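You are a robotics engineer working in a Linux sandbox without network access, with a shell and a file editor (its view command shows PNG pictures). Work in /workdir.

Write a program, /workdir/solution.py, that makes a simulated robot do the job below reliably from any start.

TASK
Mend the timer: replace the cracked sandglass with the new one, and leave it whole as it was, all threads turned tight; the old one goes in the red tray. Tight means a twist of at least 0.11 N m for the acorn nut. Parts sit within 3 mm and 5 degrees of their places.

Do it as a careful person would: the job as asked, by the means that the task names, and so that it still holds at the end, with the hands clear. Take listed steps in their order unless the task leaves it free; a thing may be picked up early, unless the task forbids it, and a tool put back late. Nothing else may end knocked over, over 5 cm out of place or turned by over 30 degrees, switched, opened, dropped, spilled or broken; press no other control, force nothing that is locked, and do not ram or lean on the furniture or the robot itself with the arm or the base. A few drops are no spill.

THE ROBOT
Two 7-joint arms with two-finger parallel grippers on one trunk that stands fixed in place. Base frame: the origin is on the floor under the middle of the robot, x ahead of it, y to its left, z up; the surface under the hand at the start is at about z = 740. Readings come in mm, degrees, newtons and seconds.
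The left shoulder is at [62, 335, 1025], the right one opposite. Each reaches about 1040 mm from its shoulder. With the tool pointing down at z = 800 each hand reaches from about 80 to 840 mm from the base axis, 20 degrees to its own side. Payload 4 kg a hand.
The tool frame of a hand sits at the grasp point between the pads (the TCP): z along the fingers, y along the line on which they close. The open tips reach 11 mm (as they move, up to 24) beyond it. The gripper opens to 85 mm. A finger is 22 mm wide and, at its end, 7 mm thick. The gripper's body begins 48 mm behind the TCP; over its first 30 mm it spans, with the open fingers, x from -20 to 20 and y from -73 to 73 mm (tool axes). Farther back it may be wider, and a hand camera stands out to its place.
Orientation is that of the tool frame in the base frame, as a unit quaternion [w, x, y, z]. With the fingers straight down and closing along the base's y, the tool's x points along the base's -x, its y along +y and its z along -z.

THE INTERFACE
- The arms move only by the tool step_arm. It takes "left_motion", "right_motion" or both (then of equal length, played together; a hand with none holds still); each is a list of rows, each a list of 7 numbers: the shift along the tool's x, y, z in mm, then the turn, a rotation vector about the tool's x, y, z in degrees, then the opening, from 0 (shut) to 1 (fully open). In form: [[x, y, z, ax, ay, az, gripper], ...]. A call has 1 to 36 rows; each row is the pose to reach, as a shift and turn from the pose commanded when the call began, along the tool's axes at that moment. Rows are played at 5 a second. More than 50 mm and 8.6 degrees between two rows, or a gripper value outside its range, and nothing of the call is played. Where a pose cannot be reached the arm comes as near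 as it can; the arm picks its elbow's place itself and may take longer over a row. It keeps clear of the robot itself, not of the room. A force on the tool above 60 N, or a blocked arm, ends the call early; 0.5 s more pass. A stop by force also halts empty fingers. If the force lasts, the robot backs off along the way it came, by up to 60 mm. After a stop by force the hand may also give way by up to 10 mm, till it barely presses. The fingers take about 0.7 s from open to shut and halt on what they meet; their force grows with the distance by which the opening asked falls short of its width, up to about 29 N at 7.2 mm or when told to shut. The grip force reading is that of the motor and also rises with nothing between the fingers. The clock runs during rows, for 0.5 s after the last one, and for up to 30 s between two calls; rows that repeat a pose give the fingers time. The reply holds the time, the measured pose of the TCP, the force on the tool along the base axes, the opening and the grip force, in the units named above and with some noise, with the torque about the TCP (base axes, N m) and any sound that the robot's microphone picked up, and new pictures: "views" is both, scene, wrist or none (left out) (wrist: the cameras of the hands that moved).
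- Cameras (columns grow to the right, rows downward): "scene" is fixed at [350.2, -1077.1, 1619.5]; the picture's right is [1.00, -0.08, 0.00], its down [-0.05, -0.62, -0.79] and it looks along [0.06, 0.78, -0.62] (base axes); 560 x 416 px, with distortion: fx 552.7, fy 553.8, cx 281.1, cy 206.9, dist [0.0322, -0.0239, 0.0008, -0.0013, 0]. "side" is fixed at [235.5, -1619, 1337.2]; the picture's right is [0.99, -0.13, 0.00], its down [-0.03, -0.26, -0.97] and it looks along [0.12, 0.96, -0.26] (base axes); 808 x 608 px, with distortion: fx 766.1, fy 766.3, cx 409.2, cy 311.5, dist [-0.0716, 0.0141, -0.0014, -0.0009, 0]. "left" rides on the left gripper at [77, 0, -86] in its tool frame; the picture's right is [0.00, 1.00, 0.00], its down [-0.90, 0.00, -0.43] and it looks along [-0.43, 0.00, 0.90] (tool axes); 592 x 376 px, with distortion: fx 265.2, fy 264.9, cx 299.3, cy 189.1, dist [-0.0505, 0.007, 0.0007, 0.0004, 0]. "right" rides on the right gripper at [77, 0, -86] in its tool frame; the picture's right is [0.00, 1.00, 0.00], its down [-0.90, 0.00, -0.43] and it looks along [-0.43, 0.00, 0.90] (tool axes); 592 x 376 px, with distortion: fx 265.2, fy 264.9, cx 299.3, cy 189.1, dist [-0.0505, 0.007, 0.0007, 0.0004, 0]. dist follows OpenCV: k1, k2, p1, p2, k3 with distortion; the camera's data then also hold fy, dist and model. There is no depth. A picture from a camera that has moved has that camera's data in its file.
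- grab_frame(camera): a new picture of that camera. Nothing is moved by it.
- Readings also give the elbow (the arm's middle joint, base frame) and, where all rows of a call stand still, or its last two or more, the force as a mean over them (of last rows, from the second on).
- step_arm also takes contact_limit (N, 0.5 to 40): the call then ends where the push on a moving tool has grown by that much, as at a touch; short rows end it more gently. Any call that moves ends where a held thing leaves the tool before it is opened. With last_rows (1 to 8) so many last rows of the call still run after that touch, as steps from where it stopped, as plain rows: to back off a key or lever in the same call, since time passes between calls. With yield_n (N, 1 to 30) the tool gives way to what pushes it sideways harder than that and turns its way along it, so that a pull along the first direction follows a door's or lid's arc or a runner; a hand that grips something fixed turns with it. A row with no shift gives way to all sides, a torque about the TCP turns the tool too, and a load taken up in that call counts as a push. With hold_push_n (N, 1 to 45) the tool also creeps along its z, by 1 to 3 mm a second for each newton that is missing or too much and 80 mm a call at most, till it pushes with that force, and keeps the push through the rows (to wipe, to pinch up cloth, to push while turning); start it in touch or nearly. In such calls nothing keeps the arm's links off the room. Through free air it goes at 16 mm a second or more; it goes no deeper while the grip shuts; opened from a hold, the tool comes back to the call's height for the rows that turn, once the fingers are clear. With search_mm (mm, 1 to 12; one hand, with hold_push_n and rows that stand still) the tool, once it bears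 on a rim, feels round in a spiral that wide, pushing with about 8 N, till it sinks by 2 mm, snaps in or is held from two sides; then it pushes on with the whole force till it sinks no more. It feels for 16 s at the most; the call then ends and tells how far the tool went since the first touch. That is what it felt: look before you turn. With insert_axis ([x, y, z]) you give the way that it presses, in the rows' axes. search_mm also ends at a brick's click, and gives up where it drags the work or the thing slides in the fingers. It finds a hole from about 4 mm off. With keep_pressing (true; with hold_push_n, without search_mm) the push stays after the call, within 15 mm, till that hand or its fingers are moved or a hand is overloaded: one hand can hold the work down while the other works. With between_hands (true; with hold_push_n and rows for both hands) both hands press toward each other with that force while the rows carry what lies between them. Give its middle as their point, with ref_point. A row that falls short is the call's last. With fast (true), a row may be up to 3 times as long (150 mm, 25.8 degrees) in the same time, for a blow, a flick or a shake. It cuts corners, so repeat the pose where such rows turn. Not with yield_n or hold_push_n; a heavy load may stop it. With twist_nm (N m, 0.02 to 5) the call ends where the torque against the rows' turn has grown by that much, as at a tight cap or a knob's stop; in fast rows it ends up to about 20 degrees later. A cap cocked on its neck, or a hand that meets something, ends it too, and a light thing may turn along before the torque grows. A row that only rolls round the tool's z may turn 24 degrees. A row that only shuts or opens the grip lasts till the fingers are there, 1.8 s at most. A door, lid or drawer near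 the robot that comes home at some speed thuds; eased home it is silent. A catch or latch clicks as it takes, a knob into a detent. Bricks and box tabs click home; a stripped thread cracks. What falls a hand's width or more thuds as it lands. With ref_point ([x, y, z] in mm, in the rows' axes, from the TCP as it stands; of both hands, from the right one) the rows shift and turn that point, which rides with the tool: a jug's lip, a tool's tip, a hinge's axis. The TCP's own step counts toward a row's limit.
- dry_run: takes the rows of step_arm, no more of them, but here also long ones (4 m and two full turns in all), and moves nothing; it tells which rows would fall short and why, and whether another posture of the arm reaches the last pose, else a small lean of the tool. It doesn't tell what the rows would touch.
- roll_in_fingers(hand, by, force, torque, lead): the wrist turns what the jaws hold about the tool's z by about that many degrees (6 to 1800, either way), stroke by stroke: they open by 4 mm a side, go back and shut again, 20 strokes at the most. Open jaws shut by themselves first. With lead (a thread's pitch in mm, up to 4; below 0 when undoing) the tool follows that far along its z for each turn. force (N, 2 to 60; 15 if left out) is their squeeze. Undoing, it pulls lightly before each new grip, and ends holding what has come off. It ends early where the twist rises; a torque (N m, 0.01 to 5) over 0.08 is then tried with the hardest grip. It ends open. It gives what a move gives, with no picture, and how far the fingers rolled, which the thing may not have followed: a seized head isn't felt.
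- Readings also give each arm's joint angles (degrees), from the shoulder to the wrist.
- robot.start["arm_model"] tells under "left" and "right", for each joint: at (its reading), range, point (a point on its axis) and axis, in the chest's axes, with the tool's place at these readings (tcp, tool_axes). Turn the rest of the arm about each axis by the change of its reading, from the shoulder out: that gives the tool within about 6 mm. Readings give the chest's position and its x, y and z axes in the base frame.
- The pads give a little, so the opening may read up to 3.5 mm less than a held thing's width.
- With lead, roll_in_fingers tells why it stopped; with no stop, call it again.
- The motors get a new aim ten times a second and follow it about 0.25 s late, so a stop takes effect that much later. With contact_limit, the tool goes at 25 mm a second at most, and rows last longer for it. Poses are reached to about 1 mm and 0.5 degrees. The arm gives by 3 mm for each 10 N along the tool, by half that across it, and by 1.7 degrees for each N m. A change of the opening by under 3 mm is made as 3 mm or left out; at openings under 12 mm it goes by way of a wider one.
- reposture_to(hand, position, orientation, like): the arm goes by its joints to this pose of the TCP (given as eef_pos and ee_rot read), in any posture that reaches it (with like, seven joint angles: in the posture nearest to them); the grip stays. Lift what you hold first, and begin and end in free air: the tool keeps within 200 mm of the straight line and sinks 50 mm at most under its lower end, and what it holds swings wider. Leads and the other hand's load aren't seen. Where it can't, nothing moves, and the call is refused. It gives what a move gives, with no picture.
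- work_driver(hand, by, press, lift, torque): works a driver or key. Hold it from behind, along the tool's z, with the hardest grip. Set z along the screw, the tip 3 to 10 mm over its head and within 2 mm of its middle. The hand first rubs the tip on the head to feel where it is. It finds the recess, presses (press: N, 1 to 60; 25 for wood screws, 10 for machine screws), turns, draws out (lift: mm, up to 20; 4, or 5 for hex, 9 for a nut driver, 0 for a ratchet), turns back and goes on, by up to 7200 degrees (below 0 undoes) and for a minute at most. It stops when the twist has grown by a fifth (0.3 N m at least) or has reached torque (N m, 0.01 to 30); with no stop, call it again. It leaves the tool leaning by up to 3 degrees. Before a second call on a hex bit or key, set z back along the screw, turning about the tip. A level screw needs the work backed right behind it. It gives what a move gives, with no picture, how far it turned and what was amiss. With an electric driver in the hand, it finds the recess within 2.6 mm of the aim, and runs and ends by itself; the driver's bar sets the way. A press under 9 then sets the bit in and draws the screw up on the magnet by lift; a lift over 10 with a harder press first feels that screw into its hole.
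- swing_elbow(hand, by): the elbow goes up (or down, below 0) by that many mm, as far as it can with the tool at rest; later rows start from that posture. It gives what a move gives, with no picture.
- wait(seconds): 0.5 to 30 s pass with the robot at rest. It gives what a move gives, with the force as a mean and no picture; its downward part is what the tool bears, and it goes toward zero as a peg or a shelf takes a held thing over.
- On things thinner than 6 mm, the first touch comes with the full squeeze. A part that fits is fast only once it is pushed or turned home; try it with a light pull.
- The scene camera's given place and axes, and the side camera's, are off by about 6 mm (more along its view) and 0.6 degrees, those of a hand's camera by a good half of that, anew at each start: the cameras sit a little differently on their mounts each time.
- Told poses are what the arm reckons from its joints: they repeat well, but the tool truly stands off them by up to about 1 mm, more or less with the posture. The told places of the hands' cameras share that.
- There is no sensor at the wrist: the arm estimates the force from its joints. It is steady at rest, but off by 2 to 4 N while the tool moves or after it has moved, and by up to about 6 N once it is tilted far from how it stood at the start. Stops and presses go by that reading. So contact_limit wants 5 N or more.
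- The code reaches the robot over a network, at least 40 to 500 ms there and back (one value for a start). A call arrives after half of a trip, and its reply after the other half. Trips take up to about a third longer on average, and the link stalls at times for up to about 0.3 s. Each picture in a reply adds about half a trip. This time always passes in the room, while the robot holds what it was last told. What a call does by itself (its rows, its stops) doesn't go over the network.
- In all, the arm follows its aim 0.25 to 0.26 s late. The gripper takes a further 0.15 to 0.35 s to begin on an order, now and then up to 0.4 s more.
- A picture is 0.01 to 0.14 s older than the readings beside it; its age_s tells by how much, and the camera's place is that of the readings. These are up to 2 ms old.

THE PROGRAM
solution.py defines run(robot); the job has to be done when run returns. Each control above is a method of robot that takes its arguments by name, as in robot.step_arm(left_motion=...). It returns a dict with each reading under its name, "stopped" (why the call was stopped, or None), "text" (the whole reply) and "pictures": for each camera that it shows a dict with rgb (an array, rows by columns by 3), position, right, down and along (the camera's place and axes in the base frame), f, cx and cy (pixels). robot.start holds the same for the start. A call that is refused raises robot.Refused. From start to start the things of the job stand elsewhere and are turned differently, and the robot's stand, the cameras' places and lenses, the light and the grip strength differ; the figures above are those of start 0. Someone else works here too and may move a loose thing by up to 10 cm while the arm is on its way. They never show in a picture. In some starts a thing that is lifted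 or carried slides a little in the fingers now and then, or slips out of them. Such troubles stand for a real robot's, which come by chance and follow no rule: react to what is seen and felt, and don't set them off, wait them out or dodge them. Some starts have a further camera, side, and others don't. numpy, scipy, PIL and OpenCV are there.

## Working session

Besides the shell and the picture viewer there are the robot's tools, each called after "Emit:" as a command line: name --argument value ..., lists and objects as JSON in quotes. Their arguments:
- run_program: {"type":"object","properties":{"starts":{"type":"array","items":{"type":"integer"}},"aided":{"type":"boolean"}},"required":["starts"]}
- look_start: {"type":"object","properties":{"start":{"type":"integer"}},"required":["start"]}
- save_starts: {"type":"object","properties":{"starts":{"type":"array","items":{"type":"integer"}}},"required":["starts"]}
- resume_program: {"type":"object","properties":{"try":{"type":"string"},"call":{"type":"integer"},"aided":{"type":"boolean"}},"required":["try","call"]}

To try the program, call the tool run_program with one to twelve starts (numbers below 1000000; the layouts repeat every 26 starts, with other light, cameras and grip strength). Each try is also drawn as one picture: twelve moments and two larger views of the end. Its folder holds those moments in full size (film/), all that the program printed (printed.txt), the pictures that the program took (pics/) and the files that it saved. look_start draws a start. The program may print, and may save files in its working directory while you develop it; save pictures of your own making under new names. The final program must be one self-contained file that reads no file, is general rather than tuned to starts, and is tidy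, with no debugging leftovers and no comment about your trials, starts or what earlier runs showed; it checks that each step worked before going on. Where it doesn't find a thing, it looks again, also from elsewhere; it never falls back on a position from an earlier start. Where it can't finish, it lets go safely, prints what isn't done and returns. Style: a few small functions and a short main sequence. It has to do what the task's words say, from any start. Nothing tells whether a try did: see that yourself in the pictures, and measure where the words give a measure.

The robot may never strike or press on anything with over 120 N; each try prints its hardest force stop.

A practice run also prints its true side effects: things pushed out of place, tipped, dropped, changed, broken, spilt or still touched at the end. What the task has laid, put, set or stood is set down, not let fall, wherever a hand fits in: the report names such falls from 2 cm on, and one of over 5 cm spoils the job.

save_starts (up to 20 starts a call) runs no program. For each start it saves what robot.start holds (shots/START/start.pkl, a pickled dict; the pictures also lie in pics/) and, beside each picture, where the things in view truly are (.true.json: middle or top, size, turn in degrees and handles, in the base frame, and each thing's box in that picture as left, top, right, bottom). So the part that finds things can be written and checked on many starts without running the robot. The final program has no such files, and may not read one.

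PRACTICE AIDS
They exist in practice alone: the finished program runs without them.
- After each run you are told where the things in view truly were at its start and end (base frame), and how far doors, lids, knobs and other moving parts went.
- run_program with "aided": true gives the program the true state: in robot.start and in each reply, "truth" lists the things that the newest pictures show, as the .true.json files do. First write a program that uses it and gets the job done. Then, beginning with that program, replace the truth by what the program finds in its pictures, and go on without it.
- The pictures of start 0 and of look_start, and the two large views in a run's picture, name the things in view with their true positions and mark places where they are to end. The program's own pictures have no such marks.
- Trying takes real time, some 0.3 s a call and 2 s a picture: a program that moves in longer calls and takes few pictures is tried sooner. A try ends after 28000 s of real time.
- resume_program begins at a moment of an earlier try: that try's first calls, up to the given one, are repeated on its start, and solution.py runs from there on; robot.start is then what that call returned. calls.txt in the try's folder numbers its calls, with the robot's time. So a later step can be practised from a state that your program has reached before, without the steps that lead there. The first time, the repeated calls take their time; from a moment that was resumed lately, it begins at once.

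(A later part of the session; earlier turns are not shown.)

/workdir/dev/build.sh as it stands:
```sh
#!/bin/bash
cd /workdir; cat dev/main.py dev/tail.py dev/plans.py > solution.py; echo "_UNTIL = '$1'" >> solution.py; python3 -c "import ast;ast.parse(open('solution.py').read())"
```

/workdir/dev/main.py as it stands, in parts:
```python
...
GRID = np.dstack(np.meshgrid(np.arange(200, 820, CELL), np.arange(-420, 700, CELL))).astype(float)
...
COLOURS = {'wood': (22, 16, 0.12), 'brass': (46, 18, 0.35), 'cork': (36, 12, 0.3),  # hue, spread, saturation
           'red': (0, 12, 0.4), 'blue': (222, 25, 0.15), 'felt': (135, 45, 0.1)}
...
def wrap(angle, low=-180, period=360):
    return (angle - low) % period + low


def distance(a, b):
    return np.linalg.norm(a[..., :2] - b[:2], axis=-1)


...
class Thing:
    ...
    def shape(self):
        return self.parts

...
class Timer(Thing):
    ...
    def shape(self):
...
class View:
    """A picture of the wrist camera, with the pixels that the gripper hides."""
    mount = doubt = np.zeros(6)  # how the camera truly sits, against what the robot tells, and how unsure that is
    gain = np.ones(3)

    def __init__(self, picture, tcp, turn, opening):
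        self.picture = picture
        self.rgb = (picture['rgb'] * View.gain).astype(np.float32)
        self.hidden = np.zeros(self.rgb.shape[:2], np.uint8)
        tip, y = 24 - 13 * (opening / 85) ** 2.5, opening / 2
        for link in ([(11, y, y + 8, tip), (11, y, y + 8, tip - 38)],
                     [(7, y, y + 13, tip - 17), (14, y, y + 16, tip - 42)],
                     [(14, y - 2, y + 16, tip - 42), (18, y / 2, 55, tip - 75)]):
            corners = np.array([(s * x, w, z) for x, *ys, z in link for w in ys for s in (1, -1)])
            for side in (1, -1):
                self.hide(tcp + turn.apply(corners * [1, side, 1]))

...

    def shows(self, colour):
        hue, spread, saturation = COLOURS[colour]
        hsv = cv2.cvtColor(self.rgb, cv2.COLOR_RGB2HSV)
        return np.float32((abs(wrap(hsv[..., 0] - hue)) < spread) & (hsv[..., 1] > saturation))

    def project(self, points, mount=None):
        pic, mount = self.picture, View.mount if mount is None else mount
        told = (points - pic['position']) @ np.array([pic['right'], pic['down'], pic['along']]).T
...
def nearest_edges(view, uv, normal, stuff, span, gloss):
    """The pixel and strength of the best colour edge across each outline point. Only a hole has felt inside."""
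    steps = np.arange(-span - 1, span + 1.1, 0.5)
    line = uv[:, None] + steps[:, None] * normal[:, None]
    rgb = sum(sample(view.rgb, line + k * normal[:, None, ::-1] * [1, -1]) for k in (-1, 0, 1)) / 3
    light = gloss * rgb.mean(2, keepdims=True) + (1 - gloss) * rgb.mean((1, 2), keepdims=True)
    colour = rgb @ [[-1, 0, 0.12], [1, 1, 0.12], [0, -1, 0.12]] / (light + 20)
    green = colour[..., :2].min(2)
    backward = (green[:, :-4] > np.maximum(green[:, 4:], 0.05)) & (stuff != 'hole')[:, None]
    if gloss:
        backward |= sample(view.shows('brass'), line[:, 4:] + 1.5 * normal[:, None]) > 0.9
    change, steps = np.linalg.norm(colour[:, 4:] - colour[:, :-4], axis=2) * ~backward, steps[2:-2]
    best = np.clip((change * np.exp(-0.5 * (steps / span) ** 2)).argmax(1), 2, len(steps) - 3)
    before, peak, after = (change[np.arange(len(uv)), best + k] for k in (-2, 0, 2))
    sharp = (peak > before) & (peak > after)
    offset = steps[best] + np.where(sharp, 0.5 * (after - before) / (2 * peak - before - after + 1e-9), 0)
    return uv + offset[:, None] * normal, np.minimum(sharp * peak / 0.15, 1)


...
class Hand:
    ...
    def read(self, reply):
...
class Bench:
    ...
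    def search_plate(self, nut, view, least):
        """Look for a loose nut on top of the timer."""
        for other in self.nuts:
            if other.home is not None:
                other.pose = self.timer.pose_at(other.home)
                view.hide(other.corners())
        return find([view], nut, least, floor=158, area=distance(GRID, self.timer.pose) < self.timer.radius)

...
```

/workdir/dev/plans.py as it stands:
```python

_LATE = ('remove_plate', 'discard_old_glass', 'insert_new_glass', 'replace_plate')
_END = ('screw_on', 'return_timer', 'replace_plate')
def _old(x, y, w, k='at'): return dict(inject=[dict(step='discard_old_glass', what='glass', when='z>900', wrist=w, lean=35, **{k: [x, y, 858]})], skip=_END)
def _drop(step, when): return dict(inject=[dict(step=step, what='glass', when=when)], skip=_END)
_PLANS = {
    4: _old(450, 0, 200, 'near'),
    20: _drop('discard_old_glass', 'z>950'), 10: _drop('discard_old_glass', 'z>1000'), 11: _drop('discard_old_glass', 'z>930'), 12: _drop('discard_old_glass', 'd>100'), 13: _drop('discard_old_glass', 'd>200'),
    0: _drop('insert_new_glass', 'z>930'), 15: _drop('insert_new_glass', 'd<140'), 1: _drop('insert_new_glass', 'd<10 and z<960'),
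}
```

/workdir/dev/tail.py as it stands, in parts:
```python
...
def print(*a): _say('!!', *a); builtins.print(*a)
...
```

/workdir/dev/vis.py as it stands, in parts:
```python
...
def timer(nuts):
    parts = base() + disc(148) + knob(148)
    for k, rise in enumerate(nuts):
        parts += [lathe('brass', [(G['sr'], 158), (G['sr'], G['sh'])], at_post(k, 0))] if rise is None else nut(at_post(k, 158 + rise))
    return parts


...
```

View /tmp/m.png

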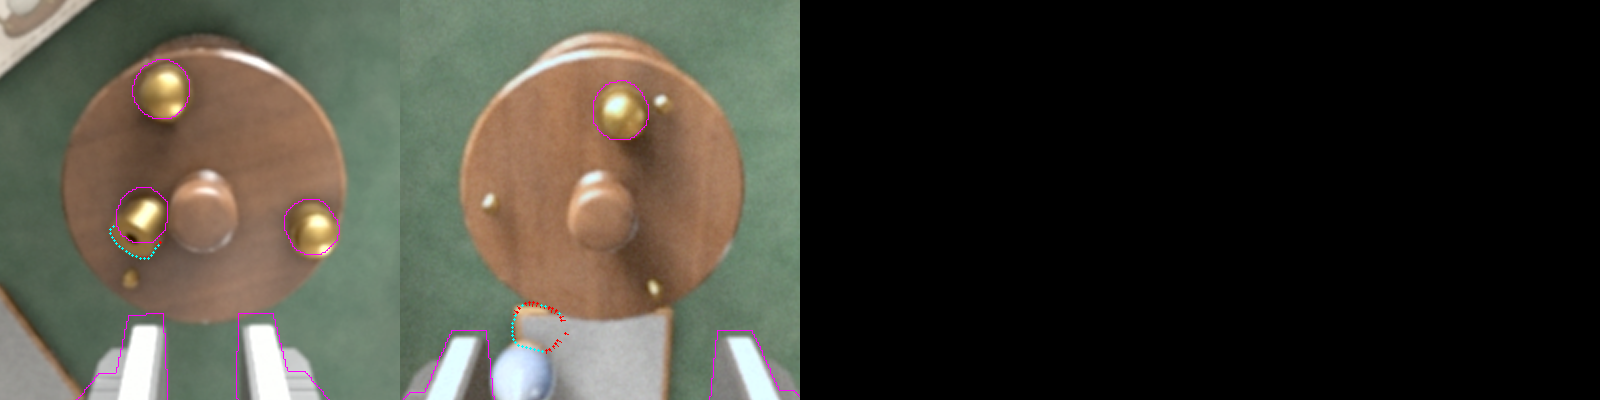

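```bash
cd /workdir && python3 - <<'E'
import re
s=open('dev/main.py').read()
def rep(a,b):
    global s
    assert s.count(a)==1,(a,s.count(a)); s=s.replace(a,b)
rep('''    def shows(self, colour):
        hue, spread, saturation = COLOURS[colour]
        hsv = cv2.cvtColor(self.rgb, cv2.COLOR_RGB2HSV)
        return np.float32((abs(wrap(hsv[..., 0] - hue)) < spread) & (hsv[..., 1] > saturation))

''','')
rep('''        self.hidden = np.zeros(self.rgb.shape[:2], np.uint8)
''','''        hsv = cv2.cvtColor(self.rgb, cv2.COLOR_RGB2HSV)
        self.shows = {colour: np.float32((abs(wrap(hsv[..., 0] - hue)) < spread) & (hsv[..., 1] > saturation))
                      for colour, (hue, spread, saturation) in COLOURS.items()}
        self.hidden = np.zeros(self.rgb.shape[:2], np.uint8)
''')
s=re.sub(r"\.shows\(([^()]*)\)",r".shows[\1]",s)
rep('''    """A picture of the wrist camera, with the pixels that the gripper hides."""''','''    """A picture of the wrist camera, with the pixels that show each colour and those that the gripper hides."""''')
rep('''    """The pixel and strength of the best colour edge across each outline point. Only a hole has felt inside."""
''','''    """The pixel and strength of the best colour edge across each outline point.

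    Only a hole has felt inside, and a glossy nut has no brass outside.
    """
''')
rep("area=distance(GRID, self.timer.pose) < self.timer.radius)","area=distance(GRID, self.timer.pose) < 55)")
open('dev/main.py','w').write(s)
open('dev/plans.py','w').write('''
_LATE = ('remove_plate', 'discard_old_glass', 'insert_new_glass', 'replace_plate')
def _n(k, *w): return dict(inject=[dict(step=s, what='nut', when=x) for s, x in w], skip=tuple({0, 1, 2} - {k}) + _LATE)
_A, _B = 'unscrew', 'screw_on'
_PLANS = {
    15: dict(inject=[], skip=_LATE + ('screw_on', 'return_timer')),
    0: _n(0, (_A, 'z>960 and d<44'), (_B, 'd<45 and z>940')),
    1: _n(1, (_A, 'z>960 and d<44'), (_B, 'd<45 and z>940')),
    2: _n(2, (_A, 'z>960 and d<40'), (_B, 'd<36 and z>940')),
    3: _n(1, (_A, 'z>960'), (_B, '25<d<45 and z>940')),
    7: _n(2, (_A, 'z>950'), (_B, 'd<55 and z>940')),
    8: _n(1, (_A, 'z>960 and d<44'), (_B, 'd<52 and 935<z<955')),
    9: _n(0, (_A, 'z>960'), (_B, 'd<30 and z>940')),
    10: _n(2, (_A, 'z>960 and d<44'), (_B, 'd<45 and z>940')),
    22: _n(2, (_A, 'z>960 and d<44'), (_B, 'd<45 and z>940')),
}
''')
E
grep -n "shows" dev/main.py | grep -v '"""' | cut -c1-150; awk 'length>120' dev/main.py; bash dev/build.sh
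```

```text
93:    cue = middle = 0           # where on its axis its colour shows, and where its middle is
229:        self.shows = {colour: np.float32((abs(wrap(hsv[..., 0] - hue)) < spread) & (hsv[..., 1] > saturation))
302:        backward |= sample(view.shows['brass'], line[:, 4:] + 1.5 * normal[:, None]) > 0.9
350:        inside, outside = np.vstack([sample(view.shows[thing.colour], uv[:, None] + normal[:, None] * [[-2.5], [2.5]])
362:        votes, seen = votes + sample(free * view.shows[colour], uv), seen + sample(free, uv)
```

Emit:
run_program --starts '[15,0,1,2,3,7,8,9,10,22]' --aided true

```text
start 15: the program ran to its end; ended at 453 s after 216 calls; force stops 0; side effects: none; picture: runs/027_start15/film.png
truly, at the start (base frame, mm): sand timer frame middle [492.0, 86.0, 823.0], turned -85.0 degrees; new sandglass middle [513.0, 292.0, 813.0], turned 141.0 degrees; timer top plate middle [492.0, 86.0, 904.0], turned -85.0 degrees; acorn nut middle [542.0, 91.0, 909.0], turned -85.0 degrees; acorn nut middle [463.0, 127.0, 909.0], turned -85.0 degrees; acorn nut middle [471.0, 41.0, 909.0], turned -85.0 degrees; cracked sandglass middle [492.0, 86.0, 823.0], turned -85.0 degrees; red tray top [461.0, -168.0, 744.0], turned -127.0 degrees; red tray middle [461.0, -168.0, 755.0], turned -127.0 degrees; glass board middle [454.0, 299.0, 744.0], turned -80.0 degrees
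truly, at the end (base frame, mm): sand timer frame middle [486.0, 87.0, 823.0], turned -83.0 degrees; new sandglass middle [513.0, 292.0, 813.0], turned 141.0 degrees; timer top plate middle [485.0, 87.0, 904.0], turned -83.0 degrees; acorn nut middle [332.0, -112.0, 751.0], turned -131.0 degrees; acorn nut middle [376.0, -68.0, 751.0], turned -125.0 degrees; acorn nut middle [336.0, -33.0, 751.0], turned -103.0 degrees; cracked sandglass middle [486.0, 87.0, 823.0], turned -83.0 degrees; red tray top [461.0, -168.0, 744.0], turned -127.0 degrees; glass board middle [454.0, 299.0, 744.0], turned -80.0 degrees; red tray middle [461.0, -168.0, 755.0], turned -127.0 degrees
The timer is mended.

start 0: the program ran to its end; ended at 394 s after 193 calls; force stops 0; side effects: none; picture: runs/027_start0/film.png
truly, at the start (base frame, mm): sand timer frame middle [346.0, -36.0, 823.0], turned -133.0 degrees; new sandglass middle [542.0, 189.0, 813.0], turned 55.0 degrees; timer top plate middle [346.0, -36.0, 904.0], turned -133.0 degrees; acorn nut middle [382.0, -71.0, 909.0], turned -133.0 degrees; acorn nut middle [357.0, 12.0, 909.0], turned -133.0 degrees; acorn nut middle [298.0, -51.0, 909.0], turned -133.0 degrees; cracked sandglass middle [346.0, -36.0, 823.0], turned -133.0 degrees; red tray top [473.0, -296.0, 744.0], turned -90.0 degrees; red tray middle [473.0, -296.0, 755.0], turned -90.0 degrees; glass board middle [492.0, 192.0, 744.0], turned -80.0 degrees
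truly, at the end (base frame, mm): sand timer frame middle [350.0, -31.0, 823.0], turned -136.0 degrees; new sandglass middle [542.0, 189.0, 813.0], turned 55.0 degrees; timer top plate middle [350.0, -31.0, 904.0], turned -136.0 degrees; acorn nut middle [385.0, -67.0, 909.0], turned -136.0 degrees; acorn nut middle [364.0, 17.0, 909.0], turned -44.0 degrees; acorn nut middle [301.0, -43.0, 909.0], turned -136.0 degrees; cracked sandglass middle [350.0, -31.0, 823.0], turned -136.0 degrees; red tray top [473.0, -296.0, 744.0], turned -90.0 degrees; glass board middle [492.0, 192.0, 744.0], turned -80.0 degrees; red tray middle [473.0, -296.0, 755.0], turned -90.0 degrees
screw_on: injected slip
The timer is mended.

start 1: the program ran to its end; ended at 412 s after 196 calls; force stops 0; side effects: none; picture: runs/027_start1/film.png
truly, at the start (base frame, mm): sand timer frame middle [536.0, 79.0, 823.0], turned -121.0 degrees; new sandglass middle [529.0, 286.0, 813.0], turned -68.0 degrees; timer top plate middle [535.0, 79.0, 904.0], turned -121.0 degrees; acorn nut middle [579.0, 53.0, 909.0], turned -121.0 degrees; acorn nut middle [536.0, 129.0, 909.0], turned -121.0 degrees; acorn nut middle [492.0, 54.0, 909.0], turned -121.0 degrees; cracked sandglass middle [536.0, 79.0, 823.0], turned -121.0 degrees; red tray top [573.0, -187.0, 744.0], turned -67.0 degrees; red tray middle [573.0, -187.0, 755.0], turned -67.0 degrees
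truly, at the end (base frame, mm): sand timer frame middle [530.0, 74.0, 823.0], turned -117.0 degrees; new sandglass middle [529.0, 286.0, 813.0], turned -68.0 degrees; timer top plate middle [530.0, 74.0, 904.0], turned -117.0 degrees; acorn nut middle [575.0, 51.0, 909.0], turned -117.0 degrees; acorn nut middle [527.0, 123.0, 909.0], turned -117.0 degrees; acorn nut middle [488.0, 46.0, 909.0], turned 154.0 degrees; cracked sandglass middle [530.0, 74.0, 823.0], turned -116.0 degrees; red tray top [573.0, -187.0, 744.0], turned -67.0 degrees; glass board middle [555.0, 280.0, 744.0], turned -102.0 degrees
screw_on: injected slip
The timer is mended.

start 2: the program ran to its end; ended at 554 s after 201 calls; force stops 0; side effects: none; picture: runs/027_start2/film.png
truly, at the start (base frame, mm): sand timer frame middle [545.0, 87.0, 823.0], turned -110.0 degrees; new sandglass middle [477.0, 292.0, 813.0], turned -132.0 degrees; timer top plate middle [545.0, 87.0, 904.0], turned -110.0 degrees; acorn nut middle [592.0, 70.0, 909.0], turned -110.0 degrees; acorn nut middle [536.0, 136.0, 909.0], turned -110.0 degrees; acorn nut middle [507.0, 55.0, 909.0], turned -110.0 degrees; cracked sandglass middle [545.0, 87.0, 823.0], turned -110.0 degrees; red tray top [486.0, -148.0, 744.0], turned -71.0 degrees; red tray middle [486.0, -148.0, 755.0], turned -71.0 degrees; glass board middle [544.0, 300.0, 744.0], turned -116.0 degrees
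truly, at the end (base frame, mm): sand timer frame middle [549.0, 85.0, 823.0], turned -103.0 degrees; new sandglass middle [477.0, 292.0, 813.0], turned -132.0 degrees; timer top plate middle [549.0, 85.0, 904.0], turned -103.0 degrees; acorn nut middle [549.0, 85.0, 936.0], turned -60.0 degrees; acorn nut middle [535.0, 133.0, 909.0], turned -103.0 degrees; acorn nut middle [515.0, 48.0, 909.0], turned -103.0 degrees; cracked sandglass middle [549.0, 85.0, 823.0], turned -103.0 degrees; red tray top [486.0, -148.0, 744.0], turned -71.0 degrees; glass board middle [544.0, 300.0, 744.0], turned -116.0 degrees; red tray middle [486.0, -148.0, 755.0], turned -71.0 degrees
screw_on: injected slip
screw_on: the hand does not get to the acorn nut
screw_on: the hand does not get to the acorn nut
screw_on: the hand does not get to the acorn nut
screw_on: the hand does not get to the acorn nut
screw_on: the hand does not get to the acorn nut
screw_on: the hand does not get to the acorn nut
screw_on: the hand does not get to the acorn nut
screw_on: the hand does not get to the acorn nut
screw_on: the hand does not get to the acorn nut
Not done: screw on, return timer

start 3: the program ran to its end; ended at 487 s after 196 calls; force stops 0; side effects: none; picture: runs/027_start3/film.png
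truly, at the start (base frame, mm): sand timer frame middle [545.0, 46.0, 823.0], turned -142.0 degrees; new sandglass middle [419.0, 290.0, 813.0], turned 127.0 degrees; timer top plate middle [545.0, 46.0, 904.0], turned -142.0 degrees; acorn nut middle [576.0, 7.0, 909.0], turned -142.0 degrees; acorn nut middle [563.0, 93.0, 909.0], turned -142.0 degrees; acorn nut middle [496.0, 39.0, 909.0], turned -142.0 degrees; cracked sandglass middle [545.0, 46.0, 823.0], turned -142.0 degrees; red tray top [448.0, -200.0, 744.0], turned -80.0 degrees; glass board middle [485.0, 319.0, 744.0], turned -107.0 degrees; red tray middle [448.0, -200.0, 755.0], turned -80.0 degrees
truly, at the end (base frame, mm): sand timer frame middle [543.0, 47.0, 823.0], turned -142.0 degrees; new sandglass middle [419.0, 290.0, 813.0], turned 127.0 degrees; timer top plate middle [542.0, 47.0, 904.0], turned -142.0 degrees; acorn nut middle [574.0, 7.0, 909.0], turned -142.0 degrees; acorn nut middle [561.0, 93.0, 909.0], turned -142.0 degrees; acorn nut middle [451.0, 51.0, 751.0], turned 7.0 degrees; cracked sandglass middle [543.0, 47.0, 823.0], turned -142.0 degrees; red tray top [448.0, -200.0, 744.0], turned -80.0 degrees; glass board middle [485.0, 319.0, 744.0], turned -107.0 degrees; sand timer leaflet middle [795.0, 198.0, 873.0], turned -95.0 degrees
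unscrew: injected slip
unscrew: the fingers did not close on the part
unscrew: the fingers did not close on the part
unscrew: the fingers did not close on the part
unscrew: the fingers did not close on the part
unscrew: the fingers did not close on the part
unscrew: the fingers did not close on the part
unscrew: the fingers did not close on the part
unscrew: the fingers did not close on the part
unscrew: the fingers did not close on the part
Not done: unscrew, remove plate, discard old glass, insert new glass, replace plate, screw on, return timer

start 7: the program ran to its end; ended at 605 s after 254 calls; force stops 0; side effects: none; picture: runs/027_start7/film.png
truly, at the start (base frame, mm): sand timer frame middle [517.0, 45.0, 823.0], turned -116.0 degrees; new sandglass middle [667.0, 301.0, 813.0], turned -147.0 degrees; timer top plate middle [516.0, 45.0, 904.0], turned -116.0 degrees; acorn nut middle [562.0, 23.0, 909.0], turned -116.0 degrees; acorn nut middle [513.0, 94.0, 909.0], turned -116.0 degrees; acorn nut middle [475.0, 17.0, 909.0], turned -116.0 degrees; cracked sandglass middle [517.0, 45.0, 823.0], turned -116.0 degrees; red tray top [607.0, -206.0, 744.0], turned -110.0 degrees; red tray middle [607.0, -206.0, 755.0], turned -110.0 degrees
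truly, at the end (base frame, mm): sand timer frame middle [520.0, 43.0, 823.0], turned -117.0 degrees; new sandglass middle [667.0, 301.0, 813.0], turned -147.0 degrees; timer top plate middle [520.0, 43.0, 904.0], turned -117.0 degrees; acorn nut middle [565.0, 20.0, 909.0], turned -111.0 degrees; acorn nut middle [518.0, 93.0, 909.0], turned -117.0 degrees; acorn nut middle [478.0, 16.0, 909.0], turned -117.0 degrees; cracked sandglass middle [520.0, 43.0, 823.0], turned -116.0 degrees; red tray top [607.0, -206.0, 744.0], turned -110.0 degrees
unscrew: injected slip
screw_on: injected slip
screw_on: the acorn nut has moved
screw_on: the acorn nut has moved
The timer is mended.

start 8: the program ran to its end; ended at 498 s after 217 calls; force stops 0; side effects: none; picture: runs/027_start8/film.png
truly, at the start (base frame, mm): sand timer frame middle [603.0, 142.0, 823.0], turned -110.0 degrees; new sandglass middle [463.0, 398.0, 813.0], turned -96.0 degrees; timer top plate middle [602.0, 143.0, 904.0], turned -110.0 degrees; acorn nut middle [650.0, 125.0, 909.0], turned -110.0 degrees; acorn nut middle [594.0, 192.0, 909.0], turned -110.0 degrees; acorn nut middle [564.0, 110.0, 909.0], turned -110.0 degrees; cracked sandglass middle [603.0, 142.0, 823.0], turned -110.0 degrees; red tray top [519.0, -70.0, 744.0], turned -105.0 degrees; red tray middle [519.0, -70.0, 755.0], turned -105.0 degrees
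truly, at the end (base frame, mm): sand timer frame middle [598.0, 140.0, 823.0], turned -109.0 degrees; new sandglass middle [463.0, 398.0, 813.0], turned -96.0 degrees; timer top plate middle [598.0, 140.0, 904.0], turned -109.0 degrees; acorn nut middle [645.0, 124.0, 909.0], turned -109.0 degrees; acorn nut middle [589.0, 189.0, 909.0], turned -109.0 degrees; acorn nut middle [560.0, 108.0, 909.0], turned 99.0 degrees; cracked sandglass middle [598.0, 140.0, 823.0], turned -109.0 degrees; red tray top [519.0, -70.0, 744.0], turned -105.0 degrees; red tray middle [519.0, -70.0, 755.0], turned -105.0 degrees
unscrew: injected slip
unscrew: the acorn nut has moved
screw_on: injected slip
The timer is mended.

start 9: the program ran to its end; ended at 420 s after 200 calls; force stops 0; side effects: none; picture: runs/027_start9/film.png
truly, at the start (base frame, mm): sand timer frame middle [452.0, -37.0, 823.0], turned -159.0 degrees; new sandglass middle [616.0, 195.0, 813.0], turned -19.0 degrees; timer top plate middle [451.0, -37.0, 904.0], turned -159.0 degrees; acorn nut middle [470.0, -84.0, 909.0], turned -159.0 degrees; acorn nut middle [483.0, 2.0, 909.0], turned -159.0 degrees; acorn nut middle [402.0, -29.0, 909.0], turned -159.0 degrees; cracked sandglass middle [452.0, -37.0, 823.0], turned -159.0 degrees; red tray top [538.0, -280.0, 744.0], turned -88.0 degrees; red tray middle [538.0, -280.0, 755.0], turned -88.0 degrees
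truly, at the end (base frame, mm): sand timer frame middle [460.0, -31.0, 823.0], turned -163.0 degrees; new sandglass middle [616.0, 195.0, 813.0], turned -19.0 degrees; timer top plate middle [460.0, -31.0, 904.0], turned -163.0 degrees; acorn nut middle [474.0, -79.0, 909.0], turned -163.0 degrees; acorn nut middle [494.0, 5.0, 909.0], turned 58.0 degrees; acorn nut middle [411.0, -20.0, 909.0], turned -163.0 degrees; cracked sandglass middle [460.0, -31.0, 823.0], turned -163.0 degrees; red tray top [538.0, -280.0, 744.0], turned -88.0 degrees; glass board middle [566.0, 198.0, 744.0], turned -90.0 degrees
unscrew: injected slip
screw_on: injected slip
The timer is mended.

start 10: the program ran to its end; ended at 472 s after 212 calls; force stops 0; side effects: none; picture: runs/027_start10/film.png
truly, at the start (base frame, mm): sand timer frame middle [575.0, 24.0, 823.0], turned -77.0 degrees; new sandglass middle [423.0, 218.0, 813.0], turned -141.0 degrees; timer top plate middle [575.0, 24.0, 904.0], turned -77.0 degrees; acorn nut middle [624.0, 35.0, 909.0], turned -77.0 degrees; acorn nut middle [541.0, 60.0, 909.0], turned -77.0 degrees; acorn nut middle [561.0, -24.0, 909.0], turned -77.0 degrees; cracked sandglass middle [575.0, 24.0, 823.0], turned -77.0 degrees; red tray top [473.0, -257.0, 744.0], turned -86.0 degrees; red tray middle [473.0, -257.0, 755.0], turned -86.0 degrees; glass board middle [441.0, 218.0, 744.0], turned -97.0 degrees
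truly, at the end (base frame, mm): sand timer frame middle [578.0, 25.0, 823.0], turned -78.0 degrees; new sandglass middle [423.0, 218.0, 813.0], turned -141.0 degrees; timer top plate middle [578.0, 25.0, 904.0], turned -78.0 degrees; acorn nut middle [627.0, 35.0, 909.0], turned -108.0 degrees; acorn nut middle [545.0, 62.0, 909.0], turned -78.0 degrees; acorn nut middle [563.0, -23.0, 909.0], turned -78.0 degrees; cracked sandglass middle [579.0, 25.0, 823.0], turned -77.0 degrees; red tray top [473.0, -257.0, 744.0], turned -86.0 degrees; glass board middle [441.0, 218.0, 744.0], turned -97.0 degrees
unscrew: the acorn nut slipped out of the fingers
screw_on: injected slip
screw_on: the acorn nut slipped out of the fingers
The timer is mended.

start 22: the program ran to its end; ended at 432 s after 198 calls; force stops 0; side effects: none; picture: runs/027_start22/film.png
truly, at the start (base frame, mm): sand timer frame middle [386.0, 2.0, 823.0], turned -101.0 degrees; new sandglass middle [426.0, 220.0, 813.0], turned 70.0 degrees; timer top plate middle [386.0, 2.0, 904.0], turned -101.0 degrees; acorn nut middle [435.0, -7.0, 909.0], turned -101.0 degrees; acorn nut middle [370.0, 50.0, 909.0], turned -101.0 degrees; acorn nut middle [353.0, -35.0, 909.0], turned -101.0 degrees; cracked sandglass middle [386.0, 2.0, 823.0], turned -101.0 degrees; red tray top [486.0, -220.0, 744.0], turned -90.0 degrees; glass board middle [487.0, 260.0, 744.0], turned -101.0 degrees; red tray middle [486.0, -220.0, 755.0], turned -90.0 degrees
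truly, at the end (base frame, mm): sand timer frame middle [396.0, 0.0, 823.0], turned -106.0 degrees; new sandglass middle [426.0, 220.0, 813.0], turned 70.0 degrees; timer top plate middle [396.0, 0.0, 904.0], turned -106.0 degrees; acorn nut middle [444.0, -14.0, 909.0], turned 118.0 degrees; acorn nut middle [384.0, 49.0, 909.0], turned -106.0 degrees; acorn nut middle [360.0, -34.0, 909.0], turned -106.0 degrees; cracked sandglass middle [397.0, 0.0, 823.0], turned -106.0 degrees; red tray top [486.0, -220.0, 744.0], turned -90.0 degrees; glass board middle [487.0, 260.0, 744.0], turned -101.0 degrees; sand timer leaflet middle [802.0, -13.0, 873.0], turned -96.0 degrees
screw_on: injected slip
The timer is mended.
```

```bash
cd /workdir && cp dev/main.py solution.py; for s in 2 3; do echo "--- $s"; grep -A20 INJECT runs/027_start$s/log.txt | grep -v zfit | cut -c1-170; done;  for s in 0 1 7 8 9 10 22; do echo "--- $s"; grep -E "SHORT|!!|find acorn|take .*lies True" runs/027_start$s/log.txt | sed 's/acorn //; s/  */ /g' | cut -c1-130; done
```

```text
--- 2
200 INJECT {'step': 'screw_on', 'what': 'nut', 'when': 'd<36 and z>940'} [553.2 104.6 965. ]
208    landed [('acorn nut', [549.0, 85.0, 936.0], 0), ('acorn nut', [535.0, 133.0, 909.0], 0), ('acorn nut', [515.0, 48.0, 909.0], 0)]
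208 !! screw_on: injected slip
218  find acorn nut 1 158 >0.30 2.6s True [541.9  88.4 908.5  90.    0.   69.6] m 0.67 err [ -6.7   3.2 -27.5] tilt 0
224  find acorn nut 1 158 >0.15 3.2s True [567.6  97.9 908.5 119.    0.  173.9] m 0.43 err [ 18.6  13.3 -27.7] tilt 0
224  #24 spot acorn nut [567.6  97.9 908.5 173.9] m 0.02 err [ 18.6  13.3 -27.7] tilt 0 hand [543.2  87.9 965.9] 60 0 j3 -27.6
234  find acorn nut 1 158 >0.15 3.7s True [537.1  72.  908.5 119.    0.    0.2] m 0.34 err [22.1 23.6 -0.7] tilt 0
234  #25 spot acorn nut [537.1  72.  908.5   0.2] m 0.02 err [22.1 23.6 -0.7] tilt 0 hand [566.9  97.8 964.6] 239 0 j3 16.7
243  find acorn nut 1 158 >0.15 2.9s True [567.8 102.4 908.5 119.    0.   45.8] m 0.34 err [ 19.1  17.1 -27.7] tilt 0
243  #26 spot acorn nut [567.8 102.4 908.5  45.8] m 0.02 err [ 19.1  17.1 -27.7] tilt 0 hand [536.4  72.  964.8] 76 0 j3 -24.3
252  find acorn nut 1 158 >0.15 2.3s True [535.9  73.9 908.5  90.    0.  212.9] m 0.36 err [-13.4 -10.7 -27.5] tilt 0
252  #27 spot acorn nut [535.9  73.9 908.5 212.9] m 0.02 err [-13.4 -10.7 -27.5] tilt 0 hand [569.  102.3 964.9] 247 0 j3 18.4
252 !! screw_on: the hand does not get to the acorn nut
264  find acorn nut 1 158 >0.15 2.5s True [569.1  99.6 908.5  90.    0.   16.8] m 0.50 err [ 20.2  14.1 -27.5] tilt 0
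264  #28 spot acorn nut [569.1  99.6 908.5  16.8] m 0.02 err [ 20.2  14.1 -27.5] tilt 0 hand [535.2  73.5 965.7] 69 -1 j3 -23.6
272  find acorn nut 1 158 >0.15 2.7s True [535.4  75.5 908.5  90.    0.  208.4] m 0.32 err [-13.8  -9.1 -27.5] tilt 0
272  #29 spot acorn nut [535.4  75.5 908.5 208.4] m 0.02 err [-13.8  -9.1 -27.5] tilt 0 hand [568.8  99.1 965.2] 240 -0 j3 19.1
281  find acorn nut 1 158 >0.15 2.0s True [568.9 101.1 908.5 119.    0.  167.9] m 0.49 err [ 20.   16.6 -27.7] tilt 0
--- 3
186 INJECT {'step': 'unscrew', 'what': 'nut', 'when': 'z>960'} [494.7  40.2 965. ]
189    SOUND ['heard: thud']
191    landed [('acorn nut', [574.0, 7.0, 909.0], 0), ('acorn nut', [561.0, 93.0, 909.0], 0), ('acorn nut', [451.0, 51.0, 751.0], 0)]
191 !! unscrew: injected slip
203  find acorn nut 1 158 >0.30 1.2s False
210  find acorn nut 1 0 >0.55 1.2s True [452.8  52.4 750.5   0.    0.   -0.1] m 0.72 err [1.8 1.4 0. ] tilt 0
210  #20 spot acorn nut [452.8  52.4 750.5  -0.1] m 0.04 err [1.8 1.4 0. ] tilt 0 hand [494.4  39.8 965.3] 60 -0 j3 -29.4
213  #21 spot acorn nut [453.9  51.8 750.5  -0.1] m 0.68 err [2.9 0.8 0. ] tilt 0 hand [452.5  52.9 964.8] 60 0 j3 -30.9
213  take acorn nut wrist 50 lean 15.0 lies False top (True,) room 3
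222  #22 spot acorn nut [452.7  51.6 750.5  -0.1] m 0.62 err [1.7 0.6 0. ] tilt 0 hand [451.4  51.3 816.8] 50 15 j3 -20.1
226    stop [450.5, 50.3, 803.7] [0.1, 2.2, 1.9] stopped in row 5 (left hand): the force on the tool changed by as much as was asked; the commanded pose now li 
228 !! unscrew: the fingers did not close on the part
243  #23 spot acorn nut [454.   51.7 750.5  -0.1] m 0.63 err [3.  0.7 0. ] tilt 0 hand [453.2  52.6 964.1] 60 0 j3 -27.3
243  take acorn nut wrist 50 lean 15.0 lies False top (True,) room 3
253  #24 spot acorn nut [452.4  51.6 750.5  -0.1] m 0.59 err [1.4 0.6 0. ] tilt 0 hand [451.7  51.2 816.5] 50 15 j3 -17.1
257    stop [450.3, 50.8, 803.8] [1.1, 1.5, 0.1] stopped in row 5 (left hand): the force on the tool changed by as much as was asked; the commanded pose now li 
259 !! unscrew: the fingers did not close on the part
275  #25 spot acorn nut [454.1  51.7 750.5  -0.1] m 0.62 err [3.1 0.7 0. ] tilt 0 hand [452.8  52.2 965.4] 60 0 j3 -27.5
--- 0
198 !! screw_on: injected slip
209 find nut 1 158 >0.30 1.9s True [372.4 -27.6 908.5 0. 0. -63.4] m 0.70 err [-0.6 0.4 0. ] tilt 0
214 find nut 1 158 >0.15 1.9s True [372. -27.8 908.5 0. 0. -63.4] m 0.63 err [-1. 0.2 0. ] tilt 0
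394 !! The timer is mended.
--- 1
210 !! screw_on: injected slip
219 find nut 1 158 >0.30 2.9s True [515.1 37.8 908.5 119. 0. 282. ] m 0.56 err [-0.4 -0.3 -0.7] tilt 0
226 find nut 1 158 >0.15 3.3s True [516.3 37.9 908.5 0. 0. 282. ] m 0.62 err [ 1.3 -0.1 0. ] tilt 0
412 !! The timer is mended.
--- 7
184 !! unscrew: injected slip
252 find nut 1 0 >0.65 2.4s False
274 !! screw_on: injected slip
285 find nut 1 158 >0.30 1.9s True [550.3 27.7 908.5 90. 0. 197.1] m 0.45 err [ 0.1 -0.8 0.5] tilt 90
288 find nut 1 158 >0.15 1.9s True [550.9 27.8 908.5 90. 0. 196.7] m 0.46 err [ 0.7 -0.7 0.5] tilt 90
288 take nut wrist 168 lean 0 lies True top (True,) room 8
325 find nut 1 0 >0.62 0.3s True [618. 473.6 750.5 90. 0. 219.6] m 0.83 err [-0.3 -2. 0.5] tilt 90
325 take nut wrist 295 lean 30.0 lies True top (True,) room 6
336 find nut 1 0 >0.55 2.2s True [623.3 469.9 750.5 0. 0. 218.5] m 0.58 err [ 5.3 -6.1 1. ] tilt 90
336 !! screw_on: the nut has moved
362 find nut 1 0 >0.55 2.1s True [618.6 474.3 750.5 119. 0. 227.7] m 0.63 err [ 0.3 -1.5 0.3] tilt 90
362 !! screw_on: the nut has moved
378 take nut wrist 303 lean 30.0 lies True top (True,) room 4
389 find nut 1 0 >0.55 2.2s False
605 !! The timer is mended.
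--- 8
185 !! unscrew: injected slip
196 find nut 1 158 >0.30 0.3s True [579.8 170.6 908.5 90. 0. 341.6] m 0.76 err [-0.3 0.1 0.5] tilt 90
201 find nut 1 158 >0.15 1.8s True [585.2 169.5 908.5 119. 0. 63.2] m 0.30 err [ 5.6 -0.7 0.3] tilt 90
201 take nut wrist 125 lean 30.0 lies True top (True,) room 3
241 take nut wrist 262 lean 30.0 lies True top (True,) room 14
251 find nut 1 0 >0.55 2.5s True [569.5 529.6 750.5 0. 0. 192.4] m 0.72 err [ 0.5 -2.4 0. ] tilt 0
251 !! unscrew: the nut has moved
339 !! screw_on: injected slip
498 !! The timer is mended.
--- 9
172 !! unscrew: injected slip
257 !! screw_on: injected slip
268 find nut 1 158 >0.30 1.8s True [465.6 -12.8 908.5 0. 0. -86.8] m 0.53 err [-1.4 0.2 0. ] tilt 0
274 find nut 1 158 >0.15 1.9s True [465.4 -13.2 908.5 0. 0. -86.8] m 0.49 err [-1.6 -0.2 0. ] tilt 0
420 !! The timer is mended.
--- 10
185 !! unscrew: the nut slipped out of the fingers
259 !! screw_on: injected slip
268 find nut 1 158 >0.30 2.1s True [582.1 60.8 908.5 0. 0. 157.7] m 0.58 err [-0.9 -0.2 0. ] tilt 0
275 find nut 1 158 >0.15 2.0s True [581.6 60.5 908.5 0. 0. 157.7] m 0.58 err [-1.4 -0.5 0. ] tilt 0
295 !! screw_on: the nut slipped out of the fingers
306 find nut 1 0 >0.55 1.6s True [ 616.9 247.1 750.5 0. 0. -159.5] m 0.67 err [-0.1 -1.9 0. ] tilt 0
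472 !! The timer is mended.
--- 22
218 !! screw_on: injected slip
229 find nut 1 158 >0.30 2.5s True [433. 19.9 908.5 0. 0. -69.9] m 0.66 err [-0. -0.1 0. ] tilt 0
235 find nut 1 158 >0.15 2.7s True [432.9 19.2 908.5 0. 0. -69.9] m 0.58 err [-0.1 -0.8 0. ] tilt 0
432 !! The timer is mended.
```

```bash
cd /workdir && ls runs/027_start3/film; grep -n -E " 22[0-9]\.[0-9] s" runs/027_start3/calls.txt; cat > solution.py <<'E'
import cv2, numpy as np
def run(robot):
    print(robot.start['left_eef_pos'], robot.start['left_ee_rot'])
    ims = []
    for c in 'scene', 'side':
        try: p = robot.grab_frame(camera=c)['pictures'][c]
        except robot.Refused: continue
        d = np.array([480, 50, 860]) - p['position']; u, v = (int(p['f'] * (d @ p[k]) / (d @ p['along']) + p[m]) for k, m in (('right', 'cx'), ('down', 'cy')))
        ims.append(cv2.resize(p['rgb'][v - 75:v + 75, u - 75:u + 75, ::-1], None, fx=5, fy=5, interpolation=cv2.INTER_CUBIC))
    cv2.imwrite('contact.png', np.hstack(ims))
E
```

```text
00_0s.png
01_33s.png
02_54s.png
03_79s.png
04_110s.png
05_144s.png
06_170s.png
07_213s.png
08_268s.png
09_337s.png
10_399s.png
11_487s.png
92:92 222.3 s step_arm
93:93 222.7 s grab_frame
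94:94 224.2 s step_arm
95:95 226.0 s step_arm
96:96 227.7 s step_arm
97:97 229.1 s step_arm
```

Emit:
resume_program --try "027_start3" --call 95 --aided true

```text
start 3: the program ran to its end; ended at 227 s after 2 calls; force stops 0; side effects: timer top is still touched; picture: runs/028_start3/film.png
truly, at the start (base frame, mm): sand timer frame middle [545.0, 46.0, 823.0], turned -142.0 degrees; new sandglass middle [419.0, 290.0, 813.0], turned 127.0 degrees; timer top plate middle [545.0, 46.0, 904.0], turned -142.0 degrees; acorn nut middle [576.0, 7.0, 909.0], turned -142.0 degrees; acorn nut middle [563.0, 93.0, 909.0], turned -142.0 degrees; acorn nut middle [496.0, 39.0, 909.0], turned -142.0 degrees; cracked sandglass middle [545.0, 46.0, 823.0], turned -142.0 degrees; red tray top [448.0, -200.0, 744.0], turned -80.0 degrees; glass board middle [485.0, 319.0, 744.0], turned -107.0 degrees; red tray middle [448.0, -200.0, 755.0], turned -80.0 degrees
truly, at the end (base frame, mm): sand timer frame middle [543.0, 47.0, 823.0], turned -142.0 degrees; new sandglass middle [419.0, 290.0, 813.0], turned 127.0 degrees; timer top plate middle [543.0, 47.0, 904.0], turned -142.0 degrees; acorn nut middle [574.0, 7.0, 909.0], turned -142.0 degrees; acorn nut middle [561.0, 93.0, 909.0], turned -142.0 degrees; acorn nut middle [451.0, 51.0, 751.0], turned 7.0 degrees; cracked sandglass middle [543.0, 47.0, 823.0], turned -142.0 degrees; red tray top [448.0, -200.0, 744.0], turned -80.0 degrees; red tray middle [448.0, -200.0, 755.0], turned -80.0 degrees; glass board middle [485.0, 319.0, 744.0], turned -107.0 degrees; sand timer leaflet middle [795.0, 198.0, 873.0], turned -95.0 degrees
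[450.6, 50.2, 803.6] [0.132, -0.132, 0.982, 0.015]
```

```bash
cd /workdir && cp dev/main.py solution.py; ls runs/028_start3 runs/028_start3/film; sed -n 1p runs/028_start3/printed.txt
```

```text
runs/028_start3:
calls.txt
contact.png
film
film.png
pics
printed.txt
solution.py

runs/028_start3/film:
00_0s.png
01_24s.png
02_39s.png
03_59s.png
04_79s.png
05_95s.png
06_120s.png
07_136s.png
08_160s.png
09_191s.png
10_213s.png
11_227s.png
[450.6, 50.2, 803.6] [0.132, -0.132, 0.982, 0.015]
```

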